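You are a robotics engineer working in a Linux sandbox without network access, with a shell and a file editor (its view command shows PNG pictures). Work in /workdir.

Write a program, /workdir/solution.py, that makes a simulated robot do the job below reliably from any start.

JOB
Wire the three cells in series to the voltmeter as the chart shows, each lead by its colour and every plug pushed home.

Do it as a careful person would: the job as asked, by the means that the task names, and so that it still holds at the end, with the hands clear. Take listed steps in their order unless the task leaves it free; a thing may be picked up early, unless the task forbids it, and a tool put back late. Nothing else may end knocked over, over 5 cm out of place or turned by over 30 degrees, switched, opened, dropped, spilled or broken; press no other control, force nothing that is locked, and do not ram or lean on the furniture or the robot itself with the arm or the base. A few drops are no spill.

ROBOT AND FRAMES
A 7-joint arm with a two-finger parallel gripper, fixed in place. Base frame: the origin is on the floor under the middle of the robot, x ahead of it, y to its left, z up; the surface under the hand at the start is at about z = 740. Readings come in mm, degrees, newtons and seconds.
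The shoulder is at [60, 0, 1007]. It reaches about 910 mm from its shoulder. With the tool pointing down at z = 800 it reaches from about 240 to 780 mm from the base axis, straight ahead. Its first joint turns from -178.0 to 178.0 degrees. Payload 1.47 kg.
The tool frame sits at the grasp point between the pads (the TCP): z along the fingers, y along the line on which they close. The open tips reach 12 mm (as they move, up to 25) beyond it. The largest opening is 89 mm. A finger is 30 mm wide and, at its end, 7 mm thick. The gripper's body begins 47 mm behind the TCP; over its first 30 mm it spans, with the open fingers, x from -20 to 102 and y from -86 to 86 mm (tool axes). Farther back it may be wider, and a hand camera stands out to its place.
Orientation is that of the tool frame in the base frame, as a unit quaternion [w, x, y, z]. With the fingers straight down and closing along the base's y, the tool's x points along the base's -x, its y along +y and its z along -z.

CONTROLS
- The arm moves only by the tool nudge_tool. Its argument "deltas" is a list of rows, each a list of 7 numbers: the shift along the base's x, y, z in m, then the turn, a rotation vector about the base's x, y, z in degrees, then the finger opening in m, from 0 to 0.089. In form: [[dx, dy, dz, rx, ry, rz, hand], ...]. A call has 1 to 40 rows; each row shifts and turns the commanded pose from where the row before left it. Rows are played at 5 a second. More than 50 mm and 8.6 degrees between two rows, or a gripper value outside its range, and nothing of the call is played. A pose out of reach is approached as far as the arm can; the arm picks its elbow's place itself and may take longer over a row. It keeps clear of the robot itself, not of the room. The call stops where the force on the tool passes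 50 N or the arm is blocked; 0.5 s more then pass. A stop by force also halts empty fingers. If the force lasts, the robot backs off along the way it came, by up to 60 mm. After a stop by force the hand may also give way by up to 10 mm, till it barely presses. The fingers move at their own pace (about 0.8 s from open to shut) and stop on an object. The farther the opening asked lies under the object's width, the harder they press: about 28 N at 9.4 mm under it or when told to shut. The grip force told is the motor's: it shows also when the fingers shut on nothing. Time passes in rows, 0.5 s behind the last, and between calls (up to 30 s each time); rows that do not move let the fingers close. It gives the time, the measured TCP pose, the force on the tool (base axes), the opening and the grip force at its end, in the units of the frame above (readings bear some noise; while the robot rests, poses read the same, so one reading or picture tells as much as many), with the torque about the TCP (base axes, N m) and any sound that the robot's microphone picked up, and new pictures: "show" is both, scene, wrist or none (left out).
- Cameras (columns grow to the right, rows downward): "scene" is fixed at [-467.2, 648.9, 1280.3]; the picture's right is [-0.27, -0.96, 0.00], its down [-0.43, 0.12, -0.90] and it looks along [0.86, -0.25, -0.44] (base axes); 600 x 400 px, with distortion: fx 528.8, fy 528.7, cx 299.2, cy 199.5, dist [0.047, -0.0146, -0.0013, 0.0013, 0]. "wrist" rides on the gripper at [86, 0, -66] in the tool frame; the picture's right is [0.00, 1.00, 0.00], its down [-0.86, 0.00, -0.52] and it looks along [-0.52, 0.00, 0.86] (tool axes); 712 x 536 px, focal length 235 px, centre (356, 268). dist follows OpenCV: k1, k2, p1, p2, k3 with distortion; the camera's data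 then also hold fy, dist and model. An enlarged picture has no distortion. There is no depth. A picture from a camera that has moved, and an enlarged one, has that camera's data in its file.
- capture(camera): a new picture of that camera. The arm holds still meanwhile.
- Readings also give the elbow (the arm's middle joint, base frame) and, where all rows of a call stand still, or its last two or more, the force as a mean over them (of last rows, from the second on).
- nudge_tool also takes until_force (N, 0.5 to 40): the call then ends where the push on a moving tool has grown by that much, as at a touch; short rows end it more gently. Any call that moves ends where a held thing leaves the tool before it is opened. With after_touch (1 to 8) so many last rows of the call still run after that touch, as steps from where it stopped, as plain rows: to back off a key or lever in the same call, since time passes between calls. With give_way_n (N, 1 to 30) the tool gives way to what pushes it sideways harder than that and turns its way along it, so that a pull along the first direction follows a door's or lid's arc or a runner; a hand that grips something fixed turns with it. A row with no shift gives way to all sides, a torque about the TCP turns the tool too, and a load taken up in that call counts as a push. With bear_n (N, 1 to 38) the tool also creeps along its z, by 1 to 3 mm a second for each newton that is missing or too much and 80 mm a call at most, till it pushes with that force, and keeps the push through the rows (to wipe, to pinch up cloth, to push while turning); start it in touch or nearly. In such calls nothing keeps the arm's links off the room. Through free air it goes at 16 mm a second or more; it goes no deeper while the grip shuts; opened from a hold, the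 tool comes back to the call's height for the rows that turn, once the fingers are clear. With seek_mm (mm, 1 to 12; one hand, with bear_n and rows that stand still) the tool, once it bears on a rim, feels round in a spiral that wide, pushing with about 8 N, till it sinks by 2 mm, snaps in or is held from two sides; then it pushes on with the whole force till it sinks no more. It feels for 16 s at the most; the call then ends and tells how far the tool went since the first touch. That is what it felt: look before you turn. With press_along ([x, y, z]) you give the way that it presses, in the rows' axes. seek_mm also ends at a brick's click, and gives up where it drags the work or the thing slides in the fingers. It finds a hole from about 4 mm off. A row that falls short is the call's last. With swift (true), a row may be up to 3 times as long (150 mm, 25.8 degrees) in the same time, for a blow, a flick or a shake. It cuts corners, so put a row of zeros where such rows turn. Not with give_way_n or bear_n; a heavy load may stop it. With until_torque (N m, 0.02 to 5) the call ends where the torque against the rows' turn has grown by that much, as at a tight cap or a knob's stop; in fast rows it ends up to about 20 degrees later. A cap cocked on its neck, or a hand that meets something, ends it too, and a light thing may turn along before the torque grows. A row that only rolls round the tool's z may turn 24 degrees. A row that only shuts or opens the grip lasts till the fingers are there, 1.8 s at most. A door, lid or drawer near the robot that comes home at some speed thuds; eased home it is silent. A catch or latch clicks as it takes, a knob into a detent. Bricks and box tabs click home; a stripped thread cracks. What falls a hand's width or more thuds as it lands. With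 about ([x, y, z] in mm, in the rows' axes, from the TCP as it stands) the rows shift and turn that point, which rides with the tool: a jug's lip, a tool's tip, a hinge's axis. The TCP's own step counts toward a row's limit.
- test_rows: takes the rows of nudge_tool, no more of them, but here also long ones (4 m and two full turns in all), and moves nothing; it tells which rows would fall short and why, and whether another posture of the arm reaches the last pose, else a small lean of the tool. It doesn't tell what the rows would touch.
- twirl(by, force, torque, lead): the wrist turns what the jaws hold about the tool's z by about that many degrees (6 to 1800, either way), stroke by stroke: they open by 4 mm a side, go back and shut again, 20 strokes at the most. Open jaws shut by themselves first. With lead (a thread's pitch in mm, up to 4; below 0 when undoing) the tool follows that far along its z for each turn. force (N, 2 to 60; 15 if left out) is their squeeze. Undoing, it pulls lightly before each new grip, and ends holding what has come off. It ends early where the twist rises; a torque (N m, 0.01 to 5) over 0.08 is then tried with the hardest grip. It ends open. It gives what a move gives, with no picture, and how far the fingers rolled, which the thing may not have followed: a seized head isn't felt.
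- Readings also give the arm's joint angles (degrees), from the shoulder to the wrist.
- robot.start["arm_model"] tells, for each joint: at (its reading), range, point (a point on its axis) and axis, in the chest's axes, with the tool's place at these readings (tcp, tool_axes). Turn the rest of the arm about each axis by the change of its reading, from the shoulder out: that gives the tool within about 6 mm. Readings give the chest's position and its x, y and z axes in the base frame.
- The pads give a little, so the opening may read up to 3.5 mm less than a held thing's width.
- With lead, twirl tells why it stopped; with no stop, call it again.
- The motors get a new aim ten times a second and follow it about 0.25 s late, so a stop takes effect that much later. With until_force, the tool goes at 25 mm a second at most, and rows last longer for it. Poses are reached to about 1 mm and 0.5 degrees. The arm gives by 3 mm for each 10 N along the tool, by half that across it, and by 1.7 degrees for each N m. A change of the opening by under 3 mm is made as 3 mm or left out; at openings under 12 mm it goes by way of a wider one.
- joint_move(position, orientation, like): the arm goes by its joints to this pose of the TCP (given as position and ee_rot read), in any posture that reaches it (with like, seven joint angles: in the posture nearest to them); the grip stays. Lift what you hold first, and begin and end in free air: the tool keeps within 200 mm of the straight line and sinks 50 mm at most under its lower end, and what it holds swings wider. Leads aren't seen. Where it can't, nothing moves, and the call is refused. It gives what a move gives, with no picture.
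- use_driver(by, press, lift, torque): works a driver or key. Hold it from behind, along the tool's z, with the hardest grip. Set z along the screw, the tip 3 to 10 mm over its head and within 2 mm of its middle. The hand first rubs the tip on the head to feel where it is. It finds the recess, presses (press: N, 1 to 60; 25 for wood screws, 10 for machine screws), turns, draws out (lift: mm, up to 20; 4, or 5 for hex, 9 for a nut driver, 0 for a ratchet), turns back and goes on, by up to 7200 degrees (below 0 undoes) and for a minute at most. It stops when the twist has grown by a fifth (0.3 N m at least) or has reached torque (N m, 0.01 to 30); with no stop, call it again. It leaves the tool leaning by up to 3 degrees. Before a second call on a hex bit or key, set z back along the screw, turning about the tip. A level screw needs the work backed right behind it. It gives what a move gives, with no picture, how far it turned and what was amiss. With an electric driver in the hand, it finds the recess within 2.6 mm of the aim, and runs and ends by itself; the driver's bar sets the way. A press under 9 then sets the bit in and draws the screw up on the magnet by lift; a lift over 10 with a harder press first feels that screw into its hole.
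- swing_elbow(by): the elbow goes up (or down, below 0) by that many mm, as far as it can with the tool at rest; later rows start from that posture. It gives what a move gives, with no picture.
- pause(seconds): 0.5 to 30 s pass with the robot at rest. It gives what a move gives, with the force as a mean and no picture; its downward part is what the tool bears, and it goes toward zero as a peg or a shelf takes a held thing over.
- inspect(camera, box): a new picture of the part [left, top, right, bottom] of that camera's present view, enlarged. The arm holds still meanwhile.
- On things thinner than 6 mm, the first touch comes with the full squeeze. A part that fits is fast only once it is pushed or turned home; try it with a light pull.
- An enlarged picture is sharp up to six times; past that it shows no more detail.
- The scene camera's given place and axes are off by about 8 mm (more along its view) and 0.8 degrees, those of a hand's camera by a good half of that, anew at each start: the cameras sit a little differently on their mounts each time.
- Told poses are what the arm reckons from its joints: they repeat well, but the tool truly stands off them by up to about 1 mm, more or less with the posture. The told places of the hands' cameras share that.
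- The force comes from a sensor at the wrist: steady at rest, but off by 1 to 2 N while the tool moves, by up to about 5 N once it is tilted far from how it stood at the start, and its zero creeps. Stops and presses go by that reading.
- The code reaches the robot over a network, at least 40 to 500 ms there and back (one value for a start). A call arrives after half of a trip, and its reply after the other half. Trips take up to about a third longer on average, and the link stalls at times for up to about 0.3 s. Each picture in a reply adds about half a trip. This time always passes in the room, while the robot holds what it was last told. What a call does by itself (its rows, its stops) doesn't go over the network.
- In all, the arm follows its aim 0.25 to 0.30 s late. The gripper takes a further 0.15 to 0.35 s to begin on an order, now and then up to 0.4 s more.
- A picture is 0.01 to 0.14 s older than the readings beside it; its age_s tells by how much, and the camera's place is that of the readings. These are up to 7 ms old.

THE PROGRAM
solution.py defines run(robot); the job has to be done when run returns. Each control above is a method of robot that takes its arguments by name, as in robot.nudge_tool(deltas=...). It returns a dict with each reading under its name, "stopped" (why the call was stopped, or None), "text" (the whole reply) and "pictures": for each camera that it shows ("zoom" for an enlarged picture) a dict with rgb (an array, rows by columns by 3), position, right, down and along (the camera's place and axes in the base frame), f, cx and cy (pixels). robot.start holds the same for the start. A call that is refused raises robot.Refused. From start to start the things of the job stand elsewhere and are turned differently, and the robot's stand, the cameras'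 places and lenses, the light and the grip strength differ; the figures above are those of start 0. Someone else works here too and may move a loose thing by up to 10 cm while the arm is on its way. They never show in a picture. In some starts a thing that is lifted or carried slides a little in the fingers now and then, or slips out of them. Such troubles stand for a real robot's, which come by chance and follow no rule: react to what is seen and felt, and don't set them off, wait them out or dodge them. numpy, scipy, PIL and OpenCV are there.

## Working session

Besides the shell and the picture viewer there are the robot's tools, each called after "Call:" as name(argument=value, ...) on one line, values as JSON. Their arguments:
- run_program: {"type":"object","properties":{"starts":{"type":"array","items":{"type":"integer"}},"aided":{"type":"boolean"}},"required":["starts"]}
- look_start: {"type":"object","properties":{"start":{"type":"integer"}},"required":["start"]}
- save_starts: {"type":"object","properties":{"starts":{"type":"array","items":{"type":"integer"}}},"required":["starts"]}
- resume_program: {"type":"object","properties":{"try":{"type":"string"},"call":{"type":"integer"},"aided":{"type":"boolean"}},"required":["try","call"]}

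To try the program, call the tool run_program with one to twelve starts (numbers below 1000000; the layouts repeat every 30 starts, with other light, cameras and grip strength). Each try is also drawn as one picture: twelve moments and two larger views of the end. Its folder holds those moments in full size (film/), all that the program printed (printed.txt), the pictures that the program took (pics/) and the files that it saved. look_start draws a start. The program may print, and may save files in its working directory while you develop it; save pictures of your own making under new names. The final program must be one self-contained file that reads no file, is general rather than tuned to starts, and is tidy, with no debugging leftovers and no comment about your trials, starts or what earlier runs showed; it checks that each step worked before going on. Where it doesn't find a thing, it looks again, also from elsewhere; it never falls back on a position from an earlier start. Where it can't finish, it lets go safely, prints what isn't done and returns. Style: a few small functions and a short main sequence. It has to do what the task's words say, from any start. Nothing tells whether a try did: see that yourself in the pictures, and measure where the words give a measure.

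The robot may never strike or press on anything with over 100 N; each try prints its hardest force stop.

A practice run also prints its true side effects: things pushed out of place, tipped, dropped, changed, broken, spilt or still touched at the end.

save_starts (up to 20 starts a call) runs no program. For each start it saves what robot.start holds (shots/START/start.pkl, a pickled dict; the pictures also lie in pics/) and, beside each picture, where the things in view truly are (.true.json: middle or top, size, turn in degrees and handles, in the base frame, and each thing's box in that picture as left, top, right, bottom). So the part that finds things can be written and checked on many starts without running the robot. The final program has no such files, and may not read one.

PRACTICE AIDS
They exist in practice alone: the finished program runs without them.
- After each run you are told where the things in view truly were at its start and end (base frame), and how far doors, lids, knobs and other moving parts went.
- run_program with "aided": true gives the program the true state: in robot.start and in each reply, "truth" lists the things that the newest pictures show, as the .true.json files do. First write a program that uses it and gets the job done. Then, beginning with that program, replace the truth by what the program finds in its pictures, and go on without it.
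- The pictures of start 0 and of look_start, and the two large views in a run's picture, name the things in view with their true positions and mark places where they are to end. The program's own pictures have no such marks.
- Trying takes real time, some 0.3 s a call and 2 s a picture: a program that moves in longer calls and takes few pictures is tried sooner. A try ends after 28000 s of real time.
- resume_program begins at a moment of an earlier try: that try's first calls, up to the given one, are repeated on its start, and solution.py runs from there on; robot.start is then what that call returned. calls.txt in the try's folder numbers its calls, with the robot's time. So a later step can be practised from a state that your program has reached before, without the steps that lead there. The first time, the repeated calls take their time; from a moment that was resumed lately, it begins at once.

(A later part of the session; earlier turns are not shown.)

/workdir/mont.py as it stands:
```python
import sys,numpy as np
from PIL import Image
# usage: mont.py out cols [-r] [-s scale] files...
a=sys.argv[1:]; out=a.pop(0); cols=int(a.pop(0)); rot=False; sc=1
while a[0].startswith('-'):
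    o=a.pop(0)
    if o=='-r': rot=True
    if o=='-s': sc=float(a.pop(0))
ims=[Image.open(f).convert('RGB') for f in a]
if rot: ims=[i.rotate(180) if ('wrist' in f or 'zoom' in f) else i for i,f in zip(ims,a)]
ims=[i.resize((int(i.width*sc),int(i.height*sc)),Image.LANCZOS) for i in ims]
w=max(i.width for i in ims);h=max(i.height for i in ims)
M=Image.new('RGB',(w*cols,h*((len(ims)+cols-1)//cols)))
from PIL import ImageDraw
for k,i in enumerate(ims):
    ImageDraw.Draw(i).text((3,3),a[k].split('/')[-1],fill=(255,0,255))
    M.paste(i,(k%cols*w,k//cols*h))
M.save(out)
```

View /workdir/v/a.png

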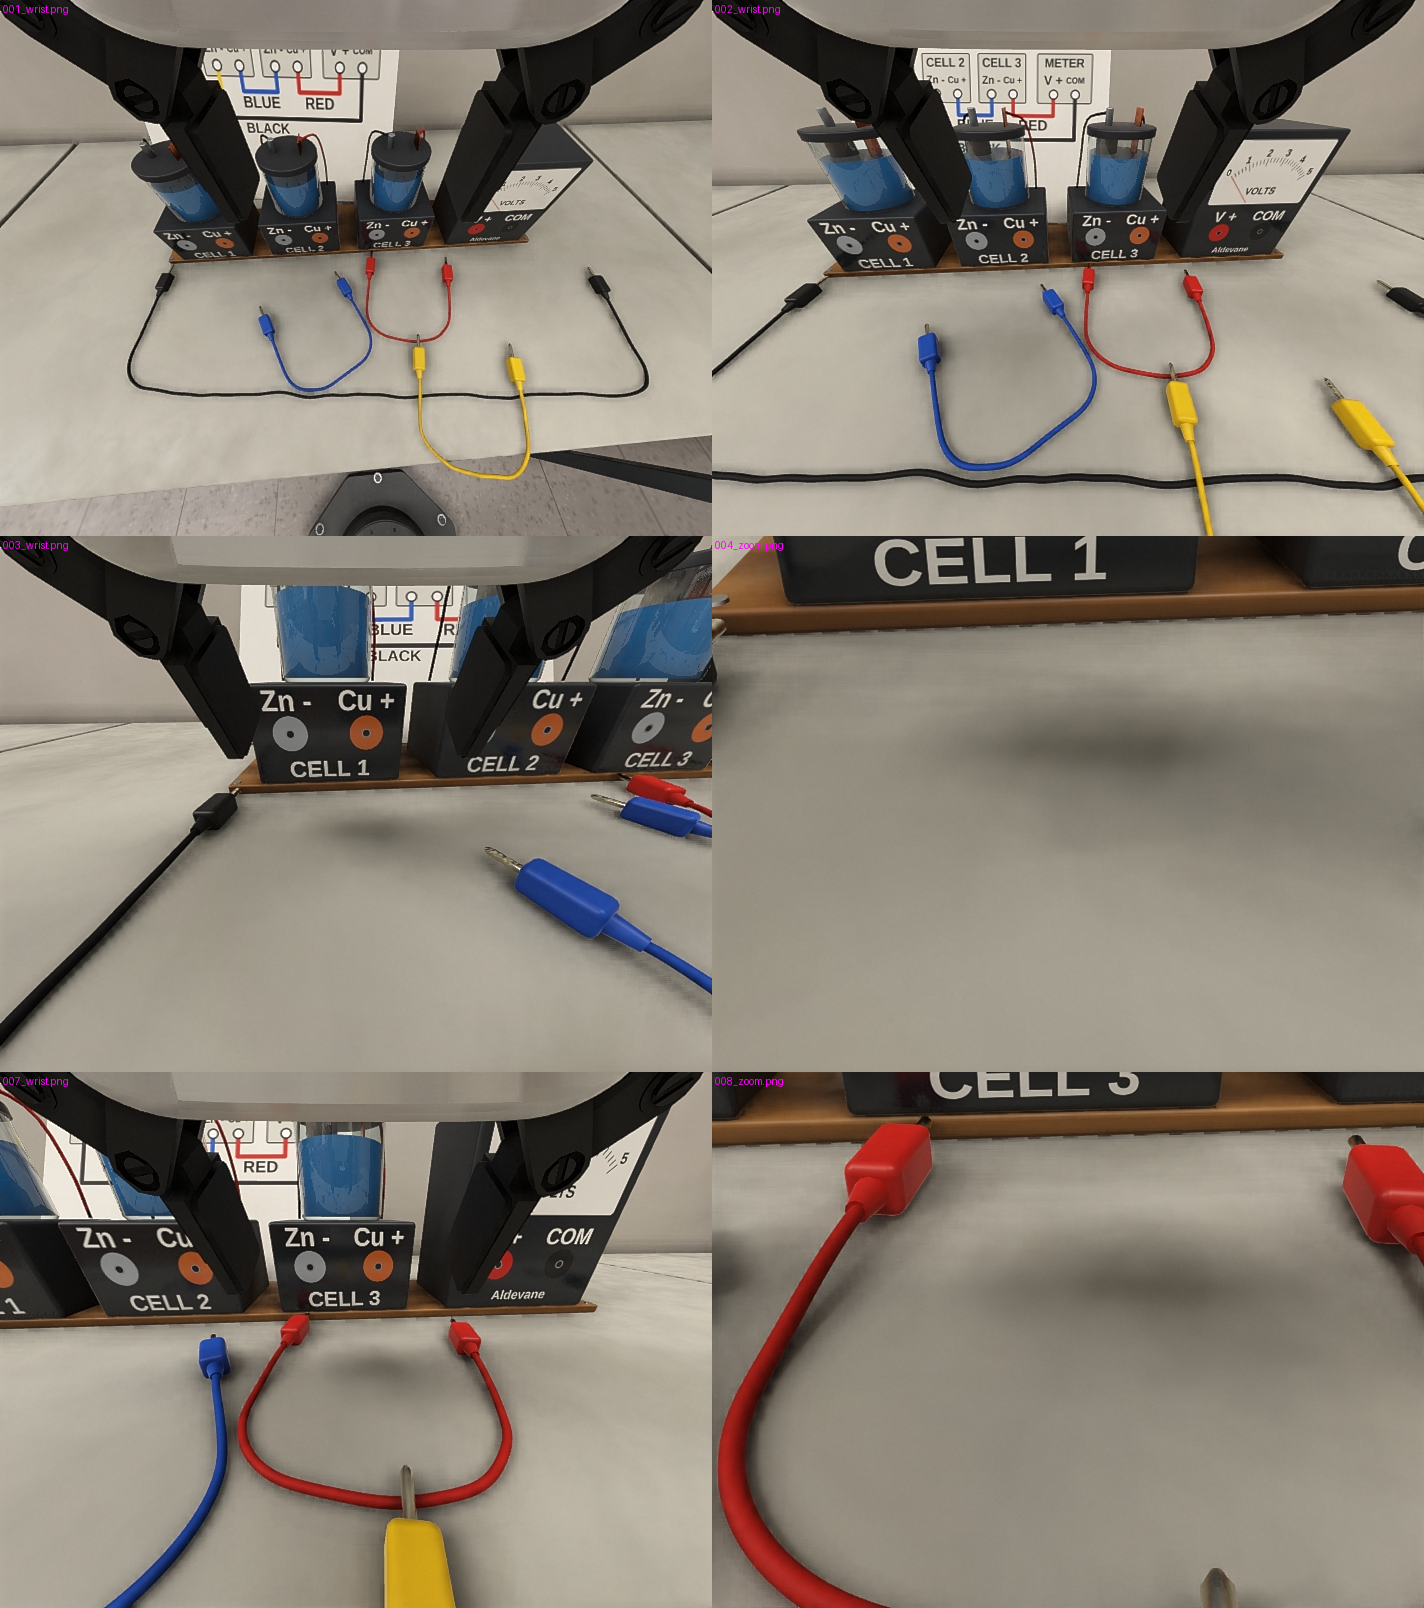

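View /workdir/v/b.png

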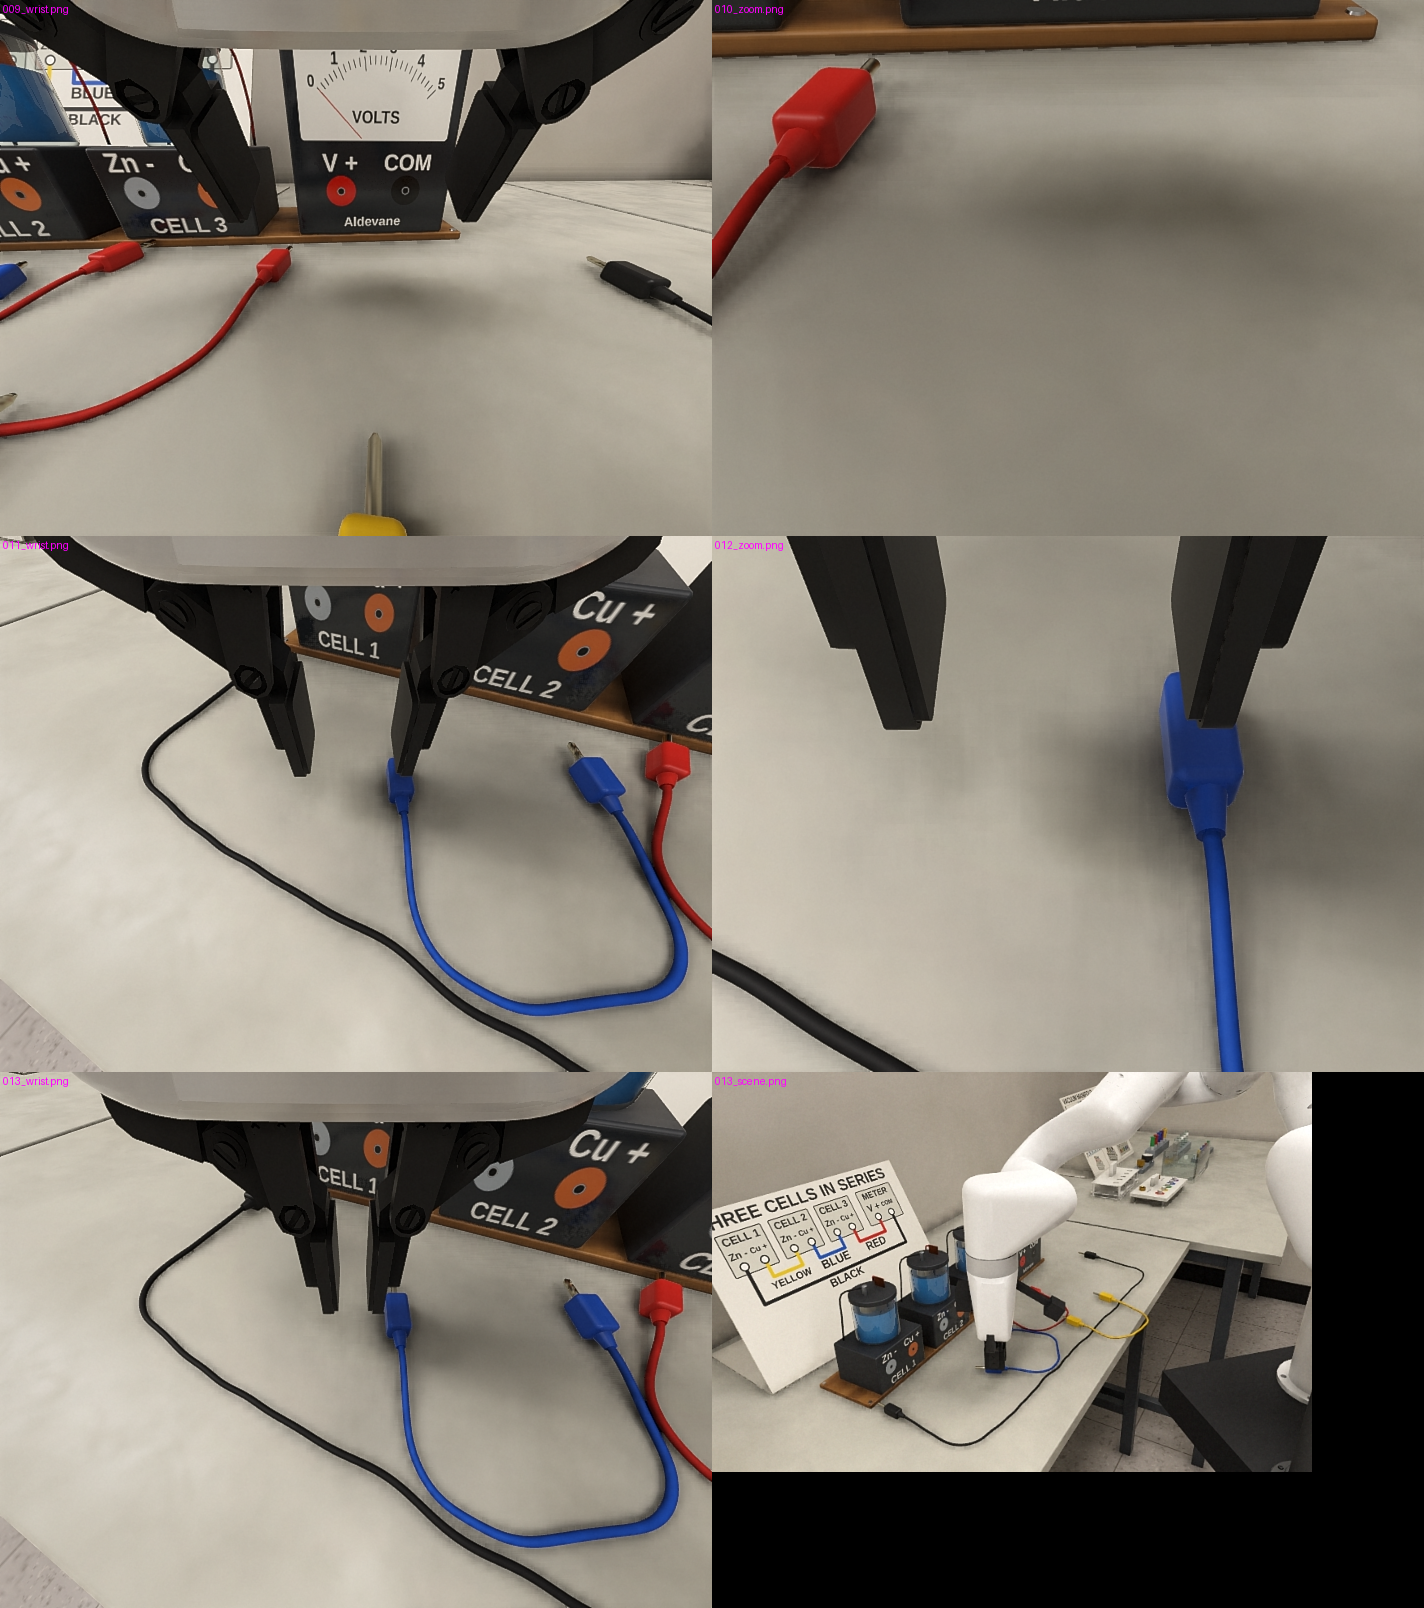

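```bash
cd /workdir; cat > tri.py <<'E'
import numpy as np,cv2,json
from PIL import Image
def load(p):
    c=json.load(open(p+'.json')); c={k:np.array(v) if isinstance(v,list) else v for k,v in c.items()}
    c['rgb']=np.array(Image.open(p+'.png').convert('RGB')); return c
def ray(c,x,y):
    d=c['along']+(x-c['cx'])/c['f']*c['right']+(y-c['cy'])/c['f']*c['down']; return d/np.linalg.norm(d)
def proj(c,P):
    d=np.asarray(P,float)-c['position']; z=d@c['along']; return np.stack([c['cx']+c['f']*(d@c['right'])/z,c['cy']+c['f']*(d@c['down'])/z],-1)
def tri(obs):
    A=0;b=0
    for c,x,y in obs:
        d=ray(c,x,y);M=np.eye(3)-np.outer(d,d);A=A+M;b=b+M@c['position']
    P=np.linalg.solve(A,b)
    return P,[np.round(proj(c,P)-[x,y],1).tolist() for c,x,y in obs]
if __name__=='__main__':
    C={k:load(f'runs/004_start0/pics/{k:03d}_wrist') for k in (1,2,3,5,7,9,11,13)}
    def o(k,x,y,ox=0,oy=0): return (C[k],711-(x-ox),535-(y-oy))
    S={'Zn1':[o(1,187,245),o(2,849,245,712),o(3,290,734,0,536),o(11,318,602,0,536)],
    'Cu1':[o(1,225,243),o(2,899,243,712),o(3,366,733,0,536),o(11,379,613,0,536)],
    'Zn2':[o(1,284,239),o(2,976,241,712),o(7,119,1269,0,1072)],
    'Cu2':[o(1,319,238),o(2,1023,239,712),o(3,546,729,0,536),o(7,195,1268,0,1072),o(11,583,651,0,536)],
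    'Zn3':[o(1,377,234),o(2,1095,237,712),o(3,648,728,0,536),o(7,310,1267,0,1072),o(9,141,192)],
    'Cu3':[o(1,412,233),o(2,1139,235,712),o(7,378,1266,0,1072)],
    'V':[o(1,477,229),o(2,1218,232,712),o(7,498,1264,0,1072),o(9,341,191)],
    'COM':[o(2,1260,231,712),o(7,559,1264,0,1072),o(9,405,190)]}
    PP=[]
    for k,v in S.items():
        P,r=tri(v);PP.append(P);print(k,P.round(1),r)
    PP=np.array(PP);u=PP[-1]-PP[0];u/=np.linalg.norm(u);print(u,np.degrees(np.arctan2(u[1],u[0])))
    n=np.cross([0,0,1],u)
    print(((PP-PP[0])@u).round(1),((PP-PP[0])@n).round(1))
    for nm,ob in {'bl':[o(1,170,265),o(2,826,279,712),o(3,229,790,0,536)],'br':[o(1,528,241),o(2,1283,258,712),o(7,597,1310,0,1072),o(9,460,237)],
      'mtl':[o(1,530,146),o(2,1226,120,712)],'mtr':[o(1,593,159),o(2,1351,129,712)],'mbl':[o(2,1184,255,712),o(7,462,1305,0,1072),o(9,302,233)],'mbr':[o(2,1268,252,712),o(7,574,1303,0,1072),o(9,443,231)],
      'c3tl':[o(2,1068,209,712),o(7,269,1222,0,1072),o(9,86,153)],'c3tr':[o(2,1167,207,712),o(7,416,1222,0,1072)],'c3bl':[o(2,1075,262,712),o(7,284,1312,0,1072),o(9,122,238)],'c3br':[o(2,1153,259,712),o(7,408,1309,0,1072)]}.items():
        P,r=tri(ob);print(nm,np.round([(P-PP[0])@u,(P-PP[0])@n,P[2]-740],1),r)
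E
python3 tri.py
```

```text
Zn1 [234.9 644.6 787.8] [[-1.7, -0.2], [-1.4, 0.9], [0.2, 1.5], [3.8, -0.6]]
Cu1 [273.3 606.9 787.6] [[-0.9, 0.0], [-1.1, 0.5], [-0.7, 1.8], [3.8, -1.4]]
Zn2 [334.6 548.7 785.9] [[0.2, -0.3], [-0.4, 0.8], [0.1, -0.7]]
Cu2 [372.8 510.  786.6] [[-0.9, 0.8], [-0.0, 0.7], [-2.8, 0.5], [1.2, 0.2], [6.2, -2.7]]
Zn3 [434.7 449.9 785.5] [[0.5, 0.2], [-0.2, 0.8], [-2.4, 0.3], [1.2, -0.4], [-1.8, -1.5]]
Cu3 [471.3 410.2 786.2] [[0.2, 0.2], [-0.8, -0.2], [0.8, -0.1]]
V [544.5 339.8 785.7] [[0.8, 0.6], [-1.4, -0.1], [-0.3, -0.6], [0.6, -0.0]]
COM [583.6 302.1 785.2] [[-0.4, 0.3], [0.0, -0.1], [0.3, -0.5]]
[ 0.71336432 -0.7007738  -0.00523744] -44.48989120316816
[  0.   53.8 138.3 192.7 279.  333.  434.4 488.7] [ 0.  -0.1  1.4  0.6  1.1 -1.6 -0.5  0. ]
bl [-49.2  -5.8   6.7] [[-1.8, -0.2], [2.3, 1.9], [0.4, -2.0]]
br [ 5.466e+02 -5.000e-01  1.400e+00] [[-0.0, -0.2], [-0.7, 0.9], [0.2, -0.7], [0.6, -0.4]]
mtl [423.6  17.2 167.8] [[20.5, -1.0], [-23.9, 6.5]]
mtr [526.5   4.9 155.5] [[0.0, -0.0], [-0.1, -0.0]]
mbl [401.6  -6.5  13.7] [[-3.7, -1.9], [7.0, 0.3], [-1.3, 1.8]]
mbr [534.6  12.6   3.2] [[-1.2, 1.0], [0.4, -1.4], [0.9, -0.2]]
c3tl [248.    9.1  76.3] [[-1.5, -1.3], [4.7, -1.6], [-2.7, 3.6]]
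c3tr [363.2   9.1  76.9] [[-0.4, 0.1], [0.6, -0.3]]
c3bl [255.2  -6.1  11.9] [[-0.4, -0.7], [1.5, 0.6], [-1.4, 0.4]]
c3br [362.1   2.5   6.6] [[-1.2, 0.5], [1.7, -0.9]]
```

```bash
cd /workdir; cat > base.py <<'E'
import numpy as np, pickle
from scipy.spatial.transform import Rotation as Rot
np.set_printoptions(precision=1,suppress=True,linewidth=160)
def rot_of(r):
    w,x,y,z=r['ee_rot']; return Rot.from_quat([x,y,z,w]).as_matrix()
def tool(yaw,tilt):
    return (Rot.from_euler('z',yaw,degrees=True)*Rot.from_euler('y',180-tilt,degrees=True)).as_matrix()
def dirv(yaw): return np.array([np.cos(np.radians(yaw)),np.sin(np.radians(yaw)),0])
Z=np.array([0,0,1.])
class A:
    def __init__(s,robot):
        s.robot=robot; s.r=robot.start; s.log=[]; s.p=np.array(s.r['position']); s.R=rot_of(s.r); s.hand=s.r['opening']
    def say(s,tag=''):
        r=s.r
        print(f"{tag} t={r['time']} err={np.array(r['position'])-s.p} rot={Rot.from_matrix(rot_of(r)@s.R.T).as_rotvec(degrees=True)} p={r['position']} F={r['wrist_force']} T={r['torque']} o={r['opening']} g={r['grasp_force']} J={r['joint angles']} stop={r['stopped']}",
          [l for l in r['text'].split('\n') if l.split(':')[0] not in ('time','position','ee_rot','wrist_force','torque','opening','grasp_force','joint angles','elbow','chest position','chest axes',"joints allow a turn about the tool's z of")])
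    def sync(s): s.p=np.array(s.r['position']); s.R=rot_of(s.r)
    def move(s,p=None,R=None,hand=None,step=35,tag='',**k):
        p=s.p if p is None else np.array(p,float); R=s.R if R is None else R; s.hand=s.hand if hand is None else hand
        d=p-s.p; w=Rot.from_matrix(R@s.R.T).as_rotvec(degrees=True)
        n=int(max(1,np.ceil(np.linalg.norm(d)/step),np.ceil(np.linalg.norm(w)/7)))
        s.r=s.robot.nudge_tool(deltas=[[*(d/n/1000),*(w/n),s.hand/1000]]*n,**k)
        s.p=p;s.R=R
        s.say(tag); s.log.append(s.r)
        if s.r['stopped']: s.sync()
        return s.r
    def zoom(s,box,cam='wrist'):
        r=s.robot.inspect(camera=cam,box=box); s.log.append(r); return r
    def truth(s,r=None):
        for t in (r or s.r).get('truth',[]):
            if 'plug' in t['name']: print('   ',t['name'],t['centre'],t.get('yaw'),t.get('tilt'))
E
cat base.py - > solution.py <<'E'
def run(robot):
    a=A(robot)
    a.move([300,560,850],tool(45,0),14)
    a.move([270,540,775])
    a.move([270,540,755],step=2,until_force=3,tag='touch14')
    a.move(a.p+[0,0,15],hand=40)
    a.move([270,540,750],step=2,until_force=3,tag='touch40')
    a.move(a.p+[0,0,15])
    for i in range(3): a.move(tag='zero')
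    for i in range(4): a.move(a.p+[0.5,0,0],tag='small')
    for i in range(2): a.move(a.p-[1,0,0],tag='small')
    a.move(a.p+[0,0,40])
    c=np.array([245,488,747.]); f=dirv(70); R=tool(70,10)
    tcp=c-f*14-R[:,2]*15
    a.move(tcp+[0,0,40],R,40,show='wrist')
    a.zoom([276,240,436,360])
    a.move(tcp+[0,0,3],R,40,show='wrist')
    a.zoom([276,240,436,360])
    a.move(hand=0,show='both')
    a.zoom([276,240,436,360])
    a.move(a.p+[0,0,60],show='both'); a.truth()
    a.zoom([276,240,436,360])
    n=dirv(45.5); S=np.array([372.8,510,786.2]); R2=tool(45.5,10)
    a.move(S-n*(14+27.5+15)-R2[:,2]*15+[0,0,3],R2,show='both');a.truth()
    a.zoom([276,240,436,360])
    a.zoom([296,280,416,370])
    pickle.dump(a.log,open('log.pkl','wb'))
E

```

```text
(no output)
```

Call:
run_program(starts=[0], aided=true)

```text
start 0: the program ran to its end; ended at 30 s after 27 calls; force stops 0; side effects: blue test lead a is still touched; picture: runs/005_start0/film.png
truly, at the start (base frame, mm): yellow test lead middle [314.0, 209.0, 743.0]; yellow banana plug middle [346.0, 304.0, 747.0], turned -55.0 degrees; yellow banana plug middle [414.0, 205.0, 747.0], turned -55.0 degrees; blue test lead middle [273.0, 392.0, 743.0]; blue banana plug middle [245.0, 488.0, 747.0], turned -20.0 degrees; blue banana plug middle [357.0, 446.0, 747.0], turned -20.0 degrees; red test lead middle [381.0, 344.0, 743.0]; red banana plug middle [414.0, 438.0, 747.0], turned -56.0 degrees; red banana plug middle [482.0, 339.0, 747.0], turned -56.0 degrees; black test lead middle [300.0, 319.0, 742.0]; black banana plug middle [188.0, 657.0, 747.0], turned -50.0 degrees; black banana plug middle [616.0, 154.0, 747.0], turned -50.0 degrees
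truly, at the end (base frame, mm): yellow test lead middle [314.0, 209.0, 743.0]; yellow banana plug middle [346.0, 304.0, 747.0], turned -55.0 degrees; yellow banana plug middle [414.0, 205.0, 747.0], turned -55.0 degrees; blue test lead middle [301.0, 399.0, 758.0]; blue banana plug middle [343.0, 479.0, 782.0], turned -44.0 degrees; blue banana plug middle [357.0, 446.0, 747.0], turned -18.0 degrees; red test lead middle [381.0, 343.0, 743.0]; red banana plug middle [414.0, 438.0, 747.0], turned -56.0 degrees; red banana plug middle [482.0, 339.0, 747.0], turned -56.0 degrees; black test lead middle [300.0, 319.0, 742.0]; black banana plug middle [188.0, 657.0, 747.0], turned -50.0 degrees; black banana plug middle [616.0, 154.0, 747.0], turned -50.0 degrees; wiring chart middle [489.0, 728.0, 873.0], turned -51.0 degrees
779.9] F=[0.0, -0.1, 0.0] T=[0.01, -0.01, 0.0] o=39.5 g=0.0 J=[65.9, 34.9, 3.1, 100.8, -2.4, 44.5, -155.1] stop=None []
small t=18.2 err=[ 0.1 -0.5 -0.3] rot=[0. 0. 0.] p=[270.8, 540.1, 779.7] F=[0.0, 0.0, -0.2] T=[-0.01, -0.01, 0.0] o=39.5 g=0.0 J=[65.9, 34.7, 3.1, 101.1, -2.4, 44.3, -155.0] stop=None []
small t=19.1 err=[ 0.2 -0.4  0. ] rot=[0. 0. 0.] p=[269.9, 540.2, 780.0] F=[0.1, 0.0, -0.2] T=[0.01, 0.02, 0.0] o=39.5 g=0.1 J=[66.0, 34.7, 3.1, 101.2, -2.5, 44.3, -154.9] stop=None []
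 t=20.4 err=[ 0.  -0.4 -0.4] rot=[0. 0. 0.] p=[269.7, 540.2, 819.6] F=[-0.1, 0.1, -0.3] T=[-0.01, -0.03, 0.0] o=39.5 g=0.1 J=[65.3, 30.7, 4.0, 100.3, -2.6, 49.2, -154.8] stop=None []
 t=21.9 err=[-0.2 -1.  -0.3] rot=[ 0.1 -0.3  0. ] p=[239.1, 471.4, 801.5] F=[0.5, -0.5, 0.1] T=[0.06, 0.09, 0.02] o=39.5 g=0.0 J=[59.5, 16.4, 9.4, 130.2, -6.6, 23.5, -176.0] stop=None []
 t=23.3 err=[-0.3  0.2  2.5] rot=[ 0.  -0.2 -0.1] p=[239.0, 472.6, 767.3] F=[-1.0, -1.6, 5.2] T=[-0.03, 0.15, 0.03] o=39.5 g=0.6 J=[52.8, 22.3, 15.1, 129.7, -15.9, 19.2, -169.0] stop=None []
 t=25.3 err=[-0.4  0.4  3.3] rot=[ 0.3 -0.   0.1] p=[238.9, 472.8, 768.1] F=[-1.1, -1.6, 8.8] T=[-0.11, 0.03, 0.01] o=14.0 g=27.0 J=[52.5, 22.2, 15.4, 129.8, -15.6, 19.1, -169.4] stop=None ['mean force: [-0.83, -1.77, 7.61]']
 t=26.9 err=[ 0.3 -1.1 -0.4] rot=[ 0.2  0.1 -0. ] p=[239.6, 471.3, 824.4] F=[0.0, -0.1, 0.1] T=[0.01, 0.01, 0.01] o=14.0 g=27.9 J=[44.7, 14.4, 24.0, 129.7, -11.6, 27.4, -172.6] stop=None []
    yellow banana plug [346.0, 304.0, 747.0] -55.0 90
    yellow banana plug [414.0, 205.0, 747.0] -55.0 90
    blue banana plug [245.0, 486.0, 803.0] -20.0 90
    blue banana plug [357.0, 446.0, 747.0] -20.0 90
    red banana plug [414.0, 438.0, 747.0] -56.0 90
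    red banana plug [482.0, 339.0, 747.0] -56.0 90
    black banana plug [188.0, 657.0, 747.0] -50.0 90
    black banana plug [616.0, 154.0, 747.0] -50.0 90
 t=28.9 err=[-0.8 -0.  -0.7] rot=[ 0.1 -0.3 -0.2] p=[330.6, 467.8, 803.3] F=[0.3, 0.5, -0.2] T=[-0.05, 0.06, 0.01] o=14.0 g=27.6 J=[46.3, 22.2, 14.2, 121.2, -16.9, 28.4, -152.1] stop=None []
    yellow banana plug [346.0, 304.0, 747.0] -55.0 90
    yellow banana plug [414.0, 205.0, 747.0] -55.0 90
    blue banana plug [342.0, 479.0, 782.0] -44.0 90
    blue banana plug [357.0, 446.0, 747.0] -18.0 90
    red banana plug [414.0, 438.0, 747.0] -56.0 90
    red banana plug [482.0, 339.0, 747.0] -56.0 90
    black banana plug [188.0, 657.0, 747.0] -50.0 90
    black banana plug [616.0, 154.0, 747.0] -50.0 90
```

```bash
cd /workdir; head -14 runs/005_start0/printed.txt; P=runs/005_start0/pics; ls $P | grep png | tr '\n' ' '; python3 mont.py v/a.png 3 -r -s 0.8 $P/001_wrist.png $P/002_zoom.png $P/004_zoom.png $P/006_zoom.png $P/007_wrist.png $P/008_zoom.png $P/009_wrist.png $P/010_zoom.png $P/011_zoom.png
```

```text
 t=2.4 err=[-0.5  1.1  0.4] rot=[-0.2  0.2  0.4] p=[299.5, 561.1, 850.4] F=[-0.2, 0.0, 0.0] T=[0.01, -0.02, 0.0] o=13.5 g=0.1 J=[64.6, 33.7, 2.8, 89.7, -1.8, 56.7, -157.4] stop=None []
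 t=3.9 err=[0.  0.4 0.2] rot=[-0.   0.1  0.2] p=[270.0, 540.4, 775.2] F=[-0.9, -0.2, -0.1] T=[0.04, -0.15, 0.0] o=13.5 g=0.2 J=[66.9, 35.2, 2.0, 101.2, -1.6, 43.8, -155.4] stop=None []
touch14 t=6.0 err=[ 0.   0.7 11. ] rot=[-0.   0.1  0.2] p=[270.0, 540.7, 766.0] F=[-0.4, -0.5, 0.5] T=[0.05, -0.04, 0.0] o=13.5 g=0.1 J=[66.8, 36.2, 2.2, 101.2, -1.9, 42.8, -155.2] stop=stopped in row 7: the force on the tool changed by as much as was asked; the commanded pose now lies on the row's line, as far along as the tool got ["stopped in row 7: the force on the tool changed by as much as was asked; the commanded pose now lies on the row's line, as far along as the tool got"]
 t=7.4 err=[-0.2 -0.5  0.1] rot=[0. 0. 0.] p=[269.8, 540.2, 781.1] F=[-0.3, -0.2, -0.1] T=[0.03, -0.05, 0.01] o=39.5 g=0.0 J=[66.5, 34.5, 2.5, 101.2, -2.0, 44.4, -155.2] stop=None []
touch40 t=10.2 err=[-0.3  0.6 15. ] rot=[0. 0. 0.] p=[269.7, 540.6, 765.0] F=[-0.1, -0.3, 0.4] T=[0.02, -0.01, 0.01] o=39.5 g=0.1 J=[66.3, 36.3, 2.8, 101.2, -2.3, 42.6, -155.0] stop=stopped in row 11: the force on the tool changed by as much as was asked; the commanded pose now lies on the row's line, as far along as the tool got ["stopped in row 11: the force on the tool changed by as much as was asked; the commanded pose now lies on the row's line, as far along as the tool got"]
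 t=11.1 err=[-0.3 -0.5 -0.6] rot=[-0.1  0.1  0. ] p=[269.4, 540.1, 779.4] F=[-0.1, -0.2, -0.2] T=[0.03, -0.03, 0.0] o=39.5 g=0.1 J=[66.0, 34.7, 3.1, 101.2, -2.4, 44.3, -154.9] stop=None []
zero t=11.9 err=[-0.1 -0.2 -0.2] rot=[0. 0. 0.] p=[269.6, 540.4, 779.8] F=[-0.1, -0.4, -0.2] T=[0.05, -0.02, 0.01] o=39.5 g=0.0 J=[66.1, 34.7, 3.1, 101.2, -2.4, 44.3, -154.9] stop=None ['mean force: [-0.15, -0.21, -0.12]']
zero t=12.8 err=[-0.1 -0.2 -0.3] rot=[0. 0. 0.] p=[269.6, 540.4, 779.7] F=[-0.1, -0.3, -0.1] T=[0.04, -0.01, 0.0] o=39.5 g=0.1 J=[66.1, 34.7, 3.1, 101.2, -2.4, 44.3, -154.9] stop=None ['mean force: [-0.16, -0.21, -0.1]']
zero t=13.7 err=[-0.1 -0.2 -0.3] rot=[0. 0. 0.] p=[269.6, 540.4, 779.7] F=[-0.2, -0.1, -0.1] T=[0.02, -0.04, 0.0] o=39.5 g=0.1 J=[66.1, 34.7, 3.1, 101.2, -2.4, 44.3, -154.9] stop=None ['mean force: [-0.13, -0.22, -0.1]']
small t=14.6 err=[-0.6 -0.2 -0.3] rot=[0. 0. 0.] p=[269.6, 540.4, 779.7] F=[-0.1, -0.4, -0.1] T=[0.05, -0.02, 0.0] o=39.5 g=0.0 J=[66.1, 34.7, 3.1, 101.2, -2.4, 44.3, -154.9] stop=None []
small t=15.5 err=[ 0.1 -0.6 -0.1] rot=[0. 0. 0.] p=[270.8, 540.0, 779.9] F=[-0.2, -0.3, 0.0] T=[0.04, -0.03, 0.0] o=39.5 g=0.1 J=[66.0, 34.7, 3.1, 101.1, -2.4, 44.3, -155.0] stop=None []
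small t=16.4 err=[-0.6 -0.6 -0.2] rot=[0. 0. 0.] p=[270.6, 540.0, 779.8] F=[-0.2, -0.1, -0.1] T=[0.02, -0.04, 0.0] o=39.5 g=0.1 J=[66.0, 34.7, 3.1, 101.1, -2.4, 44.3, -155.0] stop=None []
small t=17.3 err=[ 0.3  0.2 -0.1] rot=[0. 0. 0.] p=[272.0, 540.8, 779.9] F=[0.0, -0.1, 0.0] T=[0.01, -0.01, 0.0] o=39.5 g=0.0 J=[65.9, 34.9, 3.1, 100.8, -2.4, 44.5, -155.1] stop=None []
small t=18.2 err=[ 0.1 -0.5 -0.3] rot=[0. 0. 0.] p=[270.8, 540.1, 779.7] F=[0.0, 0.0, -0.2] T=[-0.01, -0.01, 0.0] o=39.5 g=0.0 J=[65.9, 34.7, 3.1, 101.1, -2.4, 44.3, -155.0] stop=None []
000_scene.png 000_wrist.png 020_wrist.png 022_zoom.png 023_wrist.png 024_zoom.png 025_scene.png 025_wrist.png 026_zoom.png 027_scene.png 027_wrist.png 028_zoom.png 029_scene.png 029_wrist.png 030_zoom.png 031_zoom.png Traceback (most recent call last):
  File "/workdir/mont.py", line 9, in <module>
    ims=[Image.open(f).convert('RGB') for f in a]
         ~~~~~~~~~~^^^
    fp = builtins.open(filename, "rb")
FileNotFoundError: [Errno 2] No such file or directory: 'runs/005_start0/pics/001_wrist.png'
```

View /workdir/v/a.png

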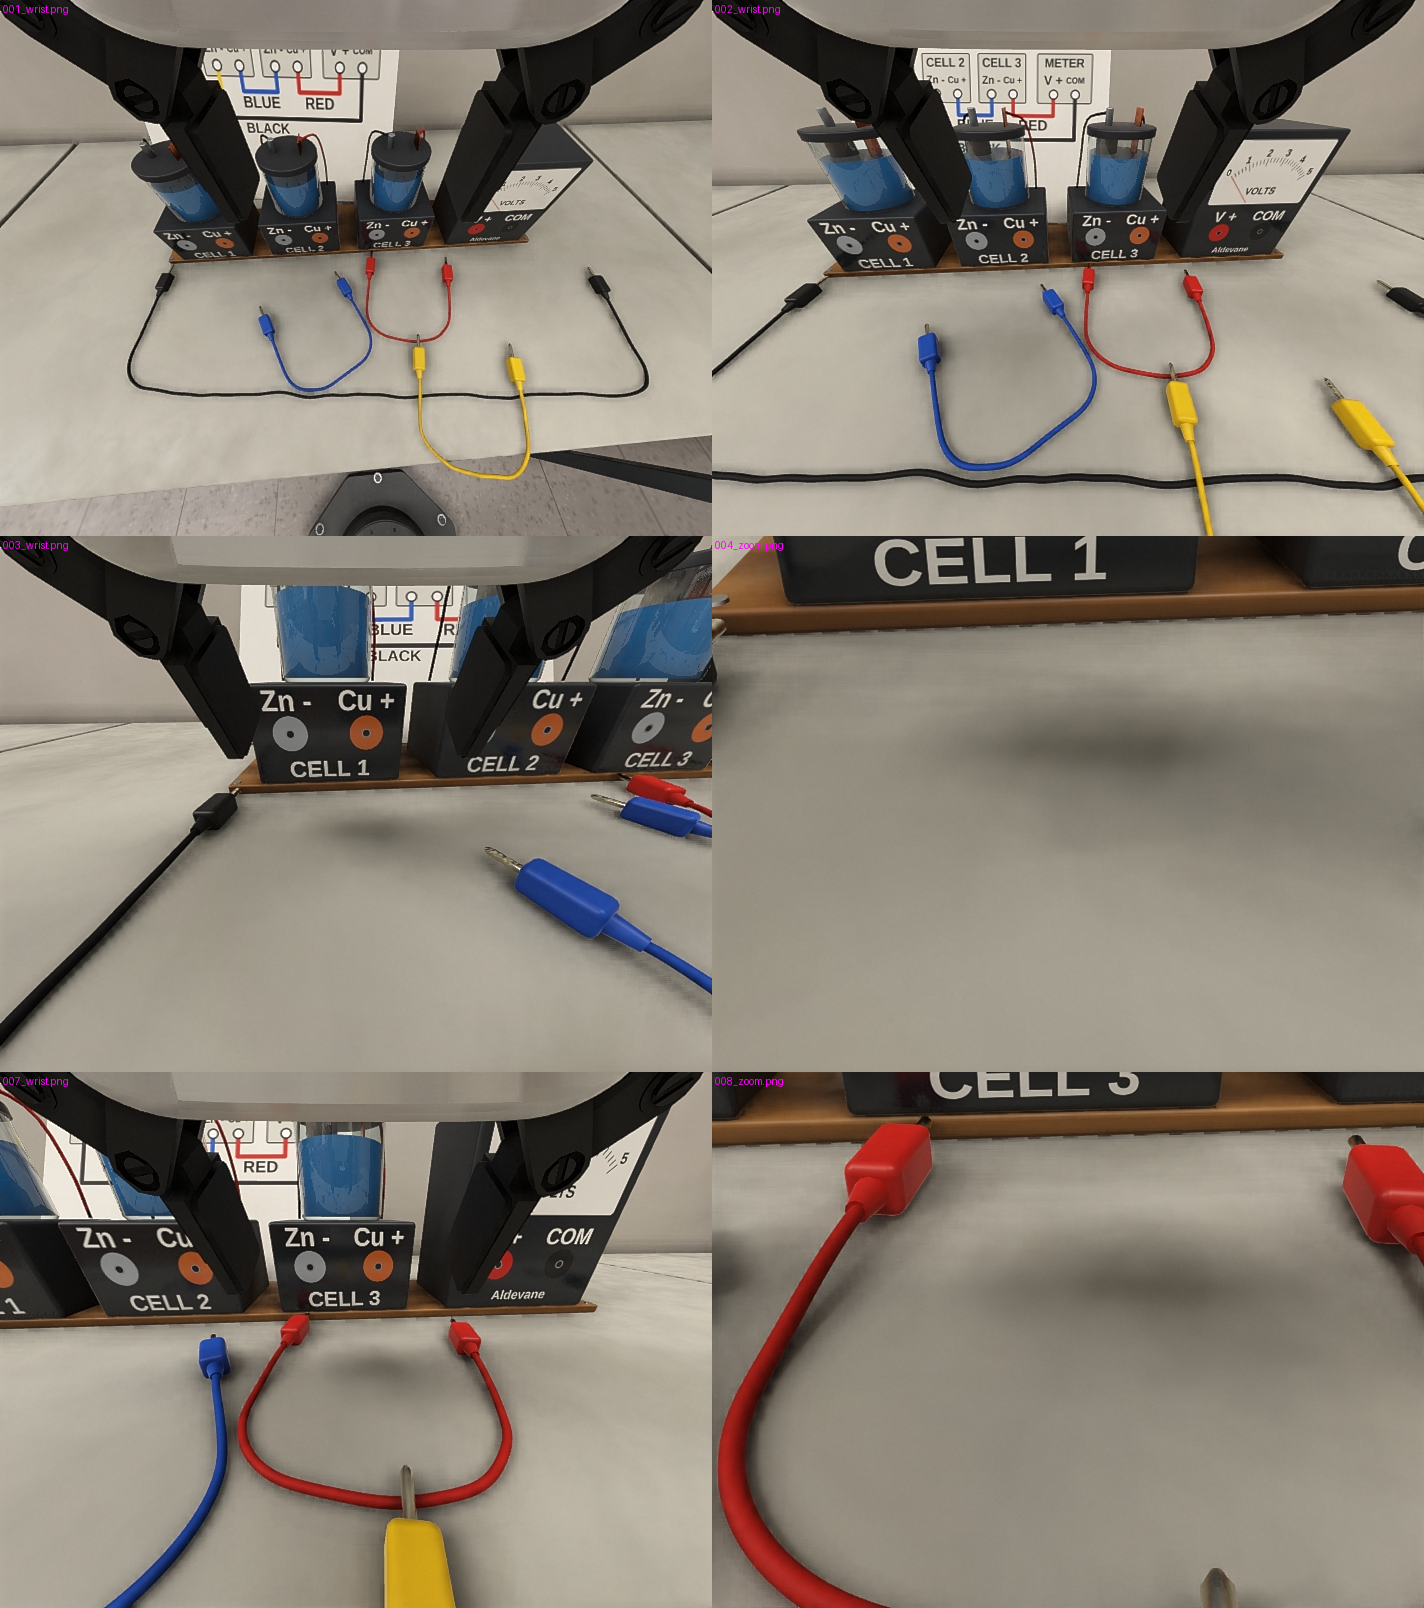

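```bash
cd /workdir; P=runs/005_start0/pics; python3 mont.py v/a.png 3 -r -s 0.7 $P/020_wrist.png $P/022_zoom.png $P/024_zoom.png $P/026_zoom.png $P/028_zoom.png $P/029_wrist.png $P/030_zoom.png $P/031_zoom.png $P/029_scene.png
```

```text
(no output)
```

View /workdir/v/a.png

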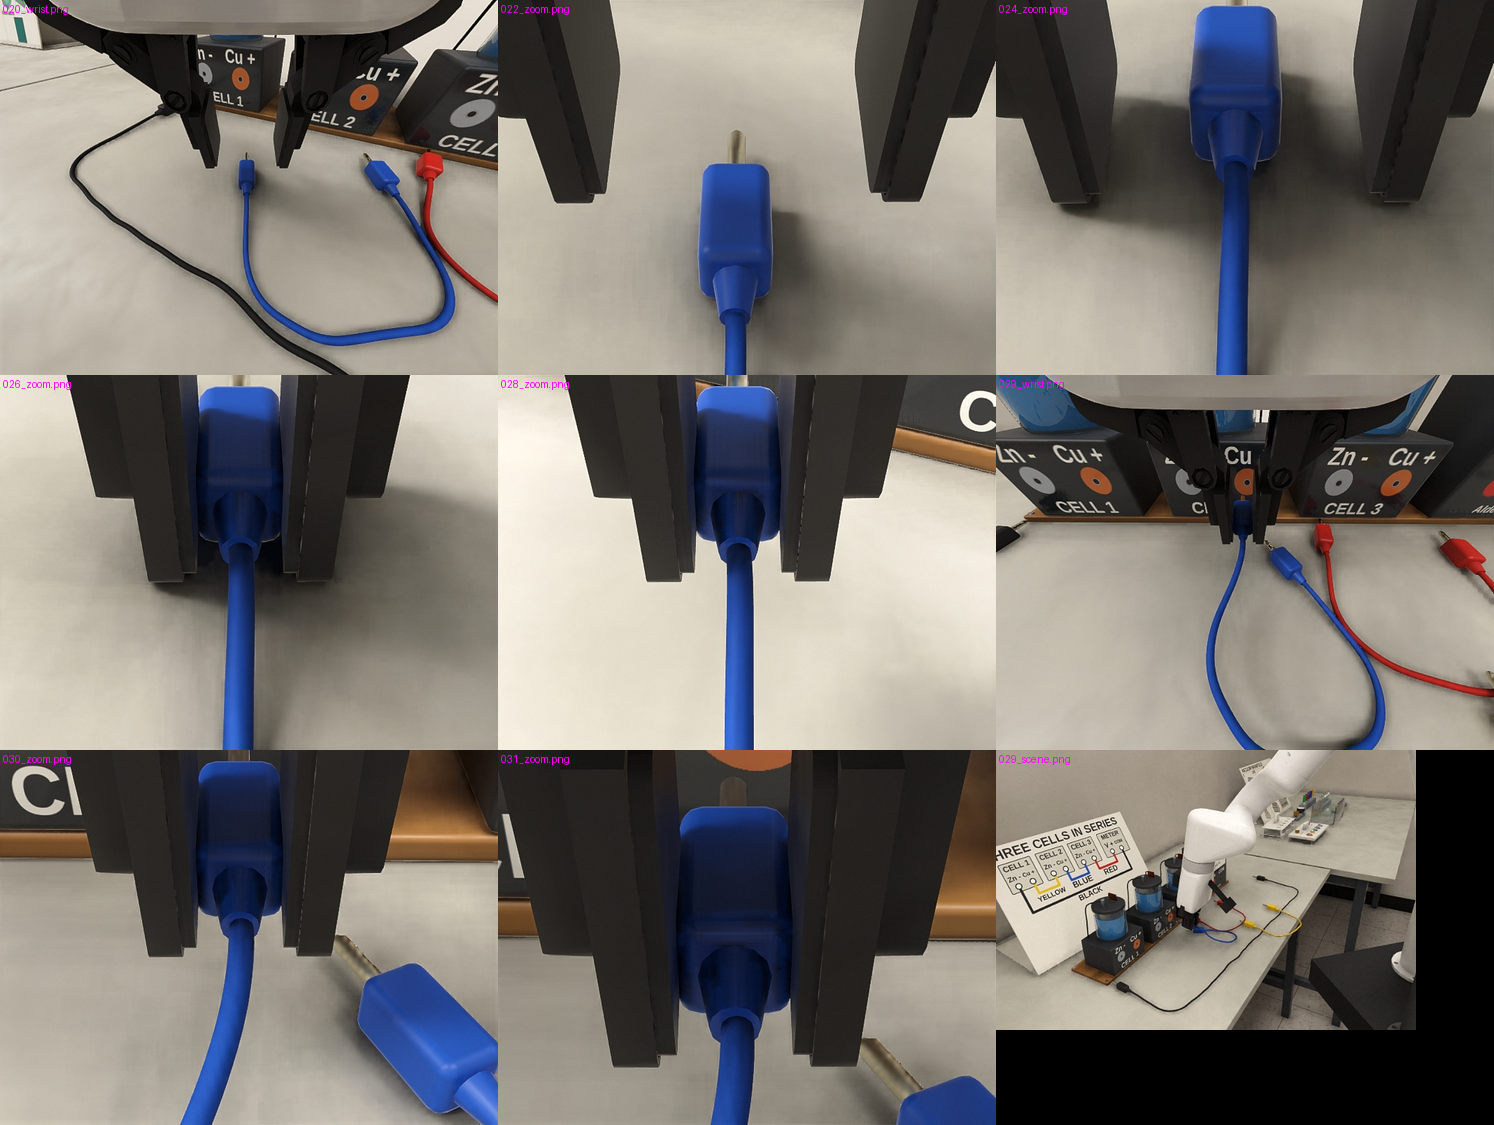

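```bash
cd /workdir; cat base.py - > solution.py <<'E'
def run(robot):
    a=A(robot); a.hand=0
    n=dirv(45.5); u=np.cross(n,Z)
    a.move(a.p+[0,0,4])
    p0=a.p.copy()
    a.move(a.p+n*10,step=3,until_force=2,show='wrist'); a.truth()
    a.zoom([296,300,416,390])
    for i in range(16):
        a.move(a.p+n*2,tag=f'in {(np.array(a.r["position"])-p0)@n:.1f}')
        F=np.array(a.r['wrist_force']); print('     depth',(np.array(a.r["position"])-p0)@n,'Fn',F@n,F@u,F[2])
        if i in (2,5): a.zoom([296,300,416,390])
        if F@n<-30: break
    a.move(show='both'); a.truth()
    a.zoom([296,300,416,390])
    a.move(a.p-n*5)
    a.move(hand=30,show='both');a.truth()
    a.zoom([276,260,436,380])
    a.move(a.p+Z*50-n*20,show='both');a.truth()
    a.zoom([276,240,436,360])
    pickle.dump(a.log,open('log.pkl','wb'))
E

```

```text
(no output)
```

Call:
resume_program(try="005_start0", call=25, aided=true)

```text
start 0: the program ran to its end; ended at 53 s after 27 calls; force stops 0; side effects: none; picture: runs/006_start0/film.png
truly, at the start (base frame, mm): yellow test lead middle [314.0, 209.0, 743.0]; yellow banana plug middle [346.0, 304.0, 747.0], turned -55.0 degrees; yellow banana plug middle [414.0, 205.0, 747.0], turned -55.0 degrees; blue test lead middle [273.0, 392.0, 743.0]; blue banana plug middle [245.0, 488.0, 747.0], turned -20.0 degrees; blue banana plug middle [357.0, 446.0, 747.0], turned -20.0 degrees; red test lead middle [381.0, 344.0, 743.0]; red banana plug middle [414.0, 438.0, 747.0], turned -56.0 degrees; red banana plug middle [482.0, 339.0, 747.0], turned -56.0 degrees; black test lead middle [300.0, 319.0, 742.0]; black banana plug middle [188.0, 657.0, 747.0], turned -50.0 degrees; black banana plug middle [616.0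, 154.0, 747.0], turned -50.0 degrees
truly, at the end (base frame, mm): yellow test lead middle [314.0, 209.0, 743.0]; yellow banana plug middle [346.0, 304.0, 747.0], turned -55.0 degrees; yellow banana plug middle [414.0, 205.0, 747.0], turned -55.0 degrees; blue test lead middle [296.0, 413.0, 743.0]; blue banana plug middle [345.0, 488.0, 747.0], turned -68.0 degrees; blue banana plug middle [357.0, 446.0, 747.0], turned -16.0 degrees; red test lead middle [381.0, 343.0, 743.0]; red banana plug middle [414.0, 438.0, 747.0], turned -56.0 degrees; red banana plug middle [482.0, 339.0, 747.0], turned -56.0 degrees; black test lead middle [300.0, 319.0, 742.0]; black banana plug middle [188.0, 657.0, 747.0], turned -50.0 degrees; black banana plug middle [616.0, 154.0, 747.0], turned -50.0 degrees; wiring chart middle [489.0, 728.0, 873.0], turned -51.0 degrees
9, 113.7, -16.3, 33.6, -153.9] stop=None []
     depth 23.402492079936106 Fn -29.86098408661788 2.2850884837908803 5.2
in 23.4 t=45.8 err=[-11.  -11.6  -5.4] rot=[-1.8  1.2  0.1] p=[347.6, 484.8, 801.7] F=[-19.6, -23.7, 4.3] T=[-0.24, 0.23, -0.1] o=14.0 g=27.7 J=[45.7, 27.0, 14.9, 113.3, -16.4, 33.8, -153.9] stop=None []
     depth 23.96939008380316 Fn -30.64185722523118 2.631840760484505 4.3
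 t=46.6 err=[-10.9 -11.5  -5.8] rot=[-1.8  1.4  0.1] p=[347.7, 484.9, 801.3] F=[-19.5, -23.4, 3.8] T=[-0.24, 0.22, -0.09] o=14.0 g=28.0 J=[45.7, 27.1, 14.8, 113.2, -16.4, 33.8, -153.9] stop=None ['mean force: [-19.48, -23.56, 3.79]']
    yellow banana plug [346.0, 304.0, 747.0] -55.0 90
    yellow banana plug [414.0, 205.0, 747.0] -55.0 90
    blue banana plug [358.0, 495.0, 781.0] -45.0 96
    blue banana plug [357.0, 446.0, 747.0] -16.0 90
    red banana plug [414.0, 438.0, 747.0] -56.0 90
    red banana plug [482.0, 339.0, 747.0] -56.0 90
    black banana plug [188.0, 657.0, 747.0] -50.0 90
    black banana plug [616.0, 154.0, 747.0] -50.0 90
 t=48.0 err=[-7.1 -7.9 -6.3] rot=[-1.5  1.2  0.1] p=[348.0, 485.0, 800.8] F=[-13.5, -15.2, -1.0] T=[-0.22, 0.26, -0.02] o=14.0 g=27.9 J=[45.6, 26.9, 14.9, 113.6, -16.4, 33.3, -153.9] stop=None []
 t=50.4 err=[-6.9 -8.1 -6. ] rot=[-1.5  1.2  0.1] p=[348.2, 484.8, 801.1] F=[-0.1, -0.3, -0.1] T=[0.05, -0.02, 0.01] o=29.9 g=0.0 J=[45.5, 26.8, 15.0, 113.7, -16.4, 33.3, -153.9] stop=None ['mean force: [-0.23, -0.43, -0.26]']
    yellow banana plug [346.0, 304.0, 747.0] -55.0 90
    yellow banana plug [414.0, 205.0, 747.0] -55.0 90
    blue banana plug [345.0, 488.0, 747.0] -68.0 90
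    blue banana plug [357.0, 446.0, 747.0] -16.0 90
    red banana plug [414.0, 438.0, 747.0] -56.0 90
    red banana plug [482.0, 339.0, 747.0] -56.0 90
    black banana plug [188.0, 657.0, 747.0] -50.0 90
    black banana plug [616.0, 154.0, 747.0] -50.0 90
 t=52.0 err=[ 1.3 -0.8  0.2] rot=[0.1 0.1 0.1] p=[342.4, 477.8, 857.3] F=[0.5, -0.4, -0.2] T=[0.06, 0.07, 0.02] o=29.9 g=0.0 J=[43.1, 18.4, 17.8, 116.4, -13.6, 36.8, -155.7] stop=None []
    yellow banana plug [346.0, 304.0, 747.0] -55.0 90
    yellow banana plug [414.0, 205.0, 747.0] -55.0 90
    blue banana plug [345.0, 488.0, 747.0] -68.0 90
    blue banana plug [357.0, 446.0, 747.0] -16.0 90
    red banana plug [414.0, 438.0, 747.0] -56.0 90
    red banana plug [482.0, 339.0, 747.0] -56.0 90
    black banana plug [188.0, 657.0, 747.0] -50.0 90
    black banana plug [616.0, 154.0, 747.0] -50.0 90
```

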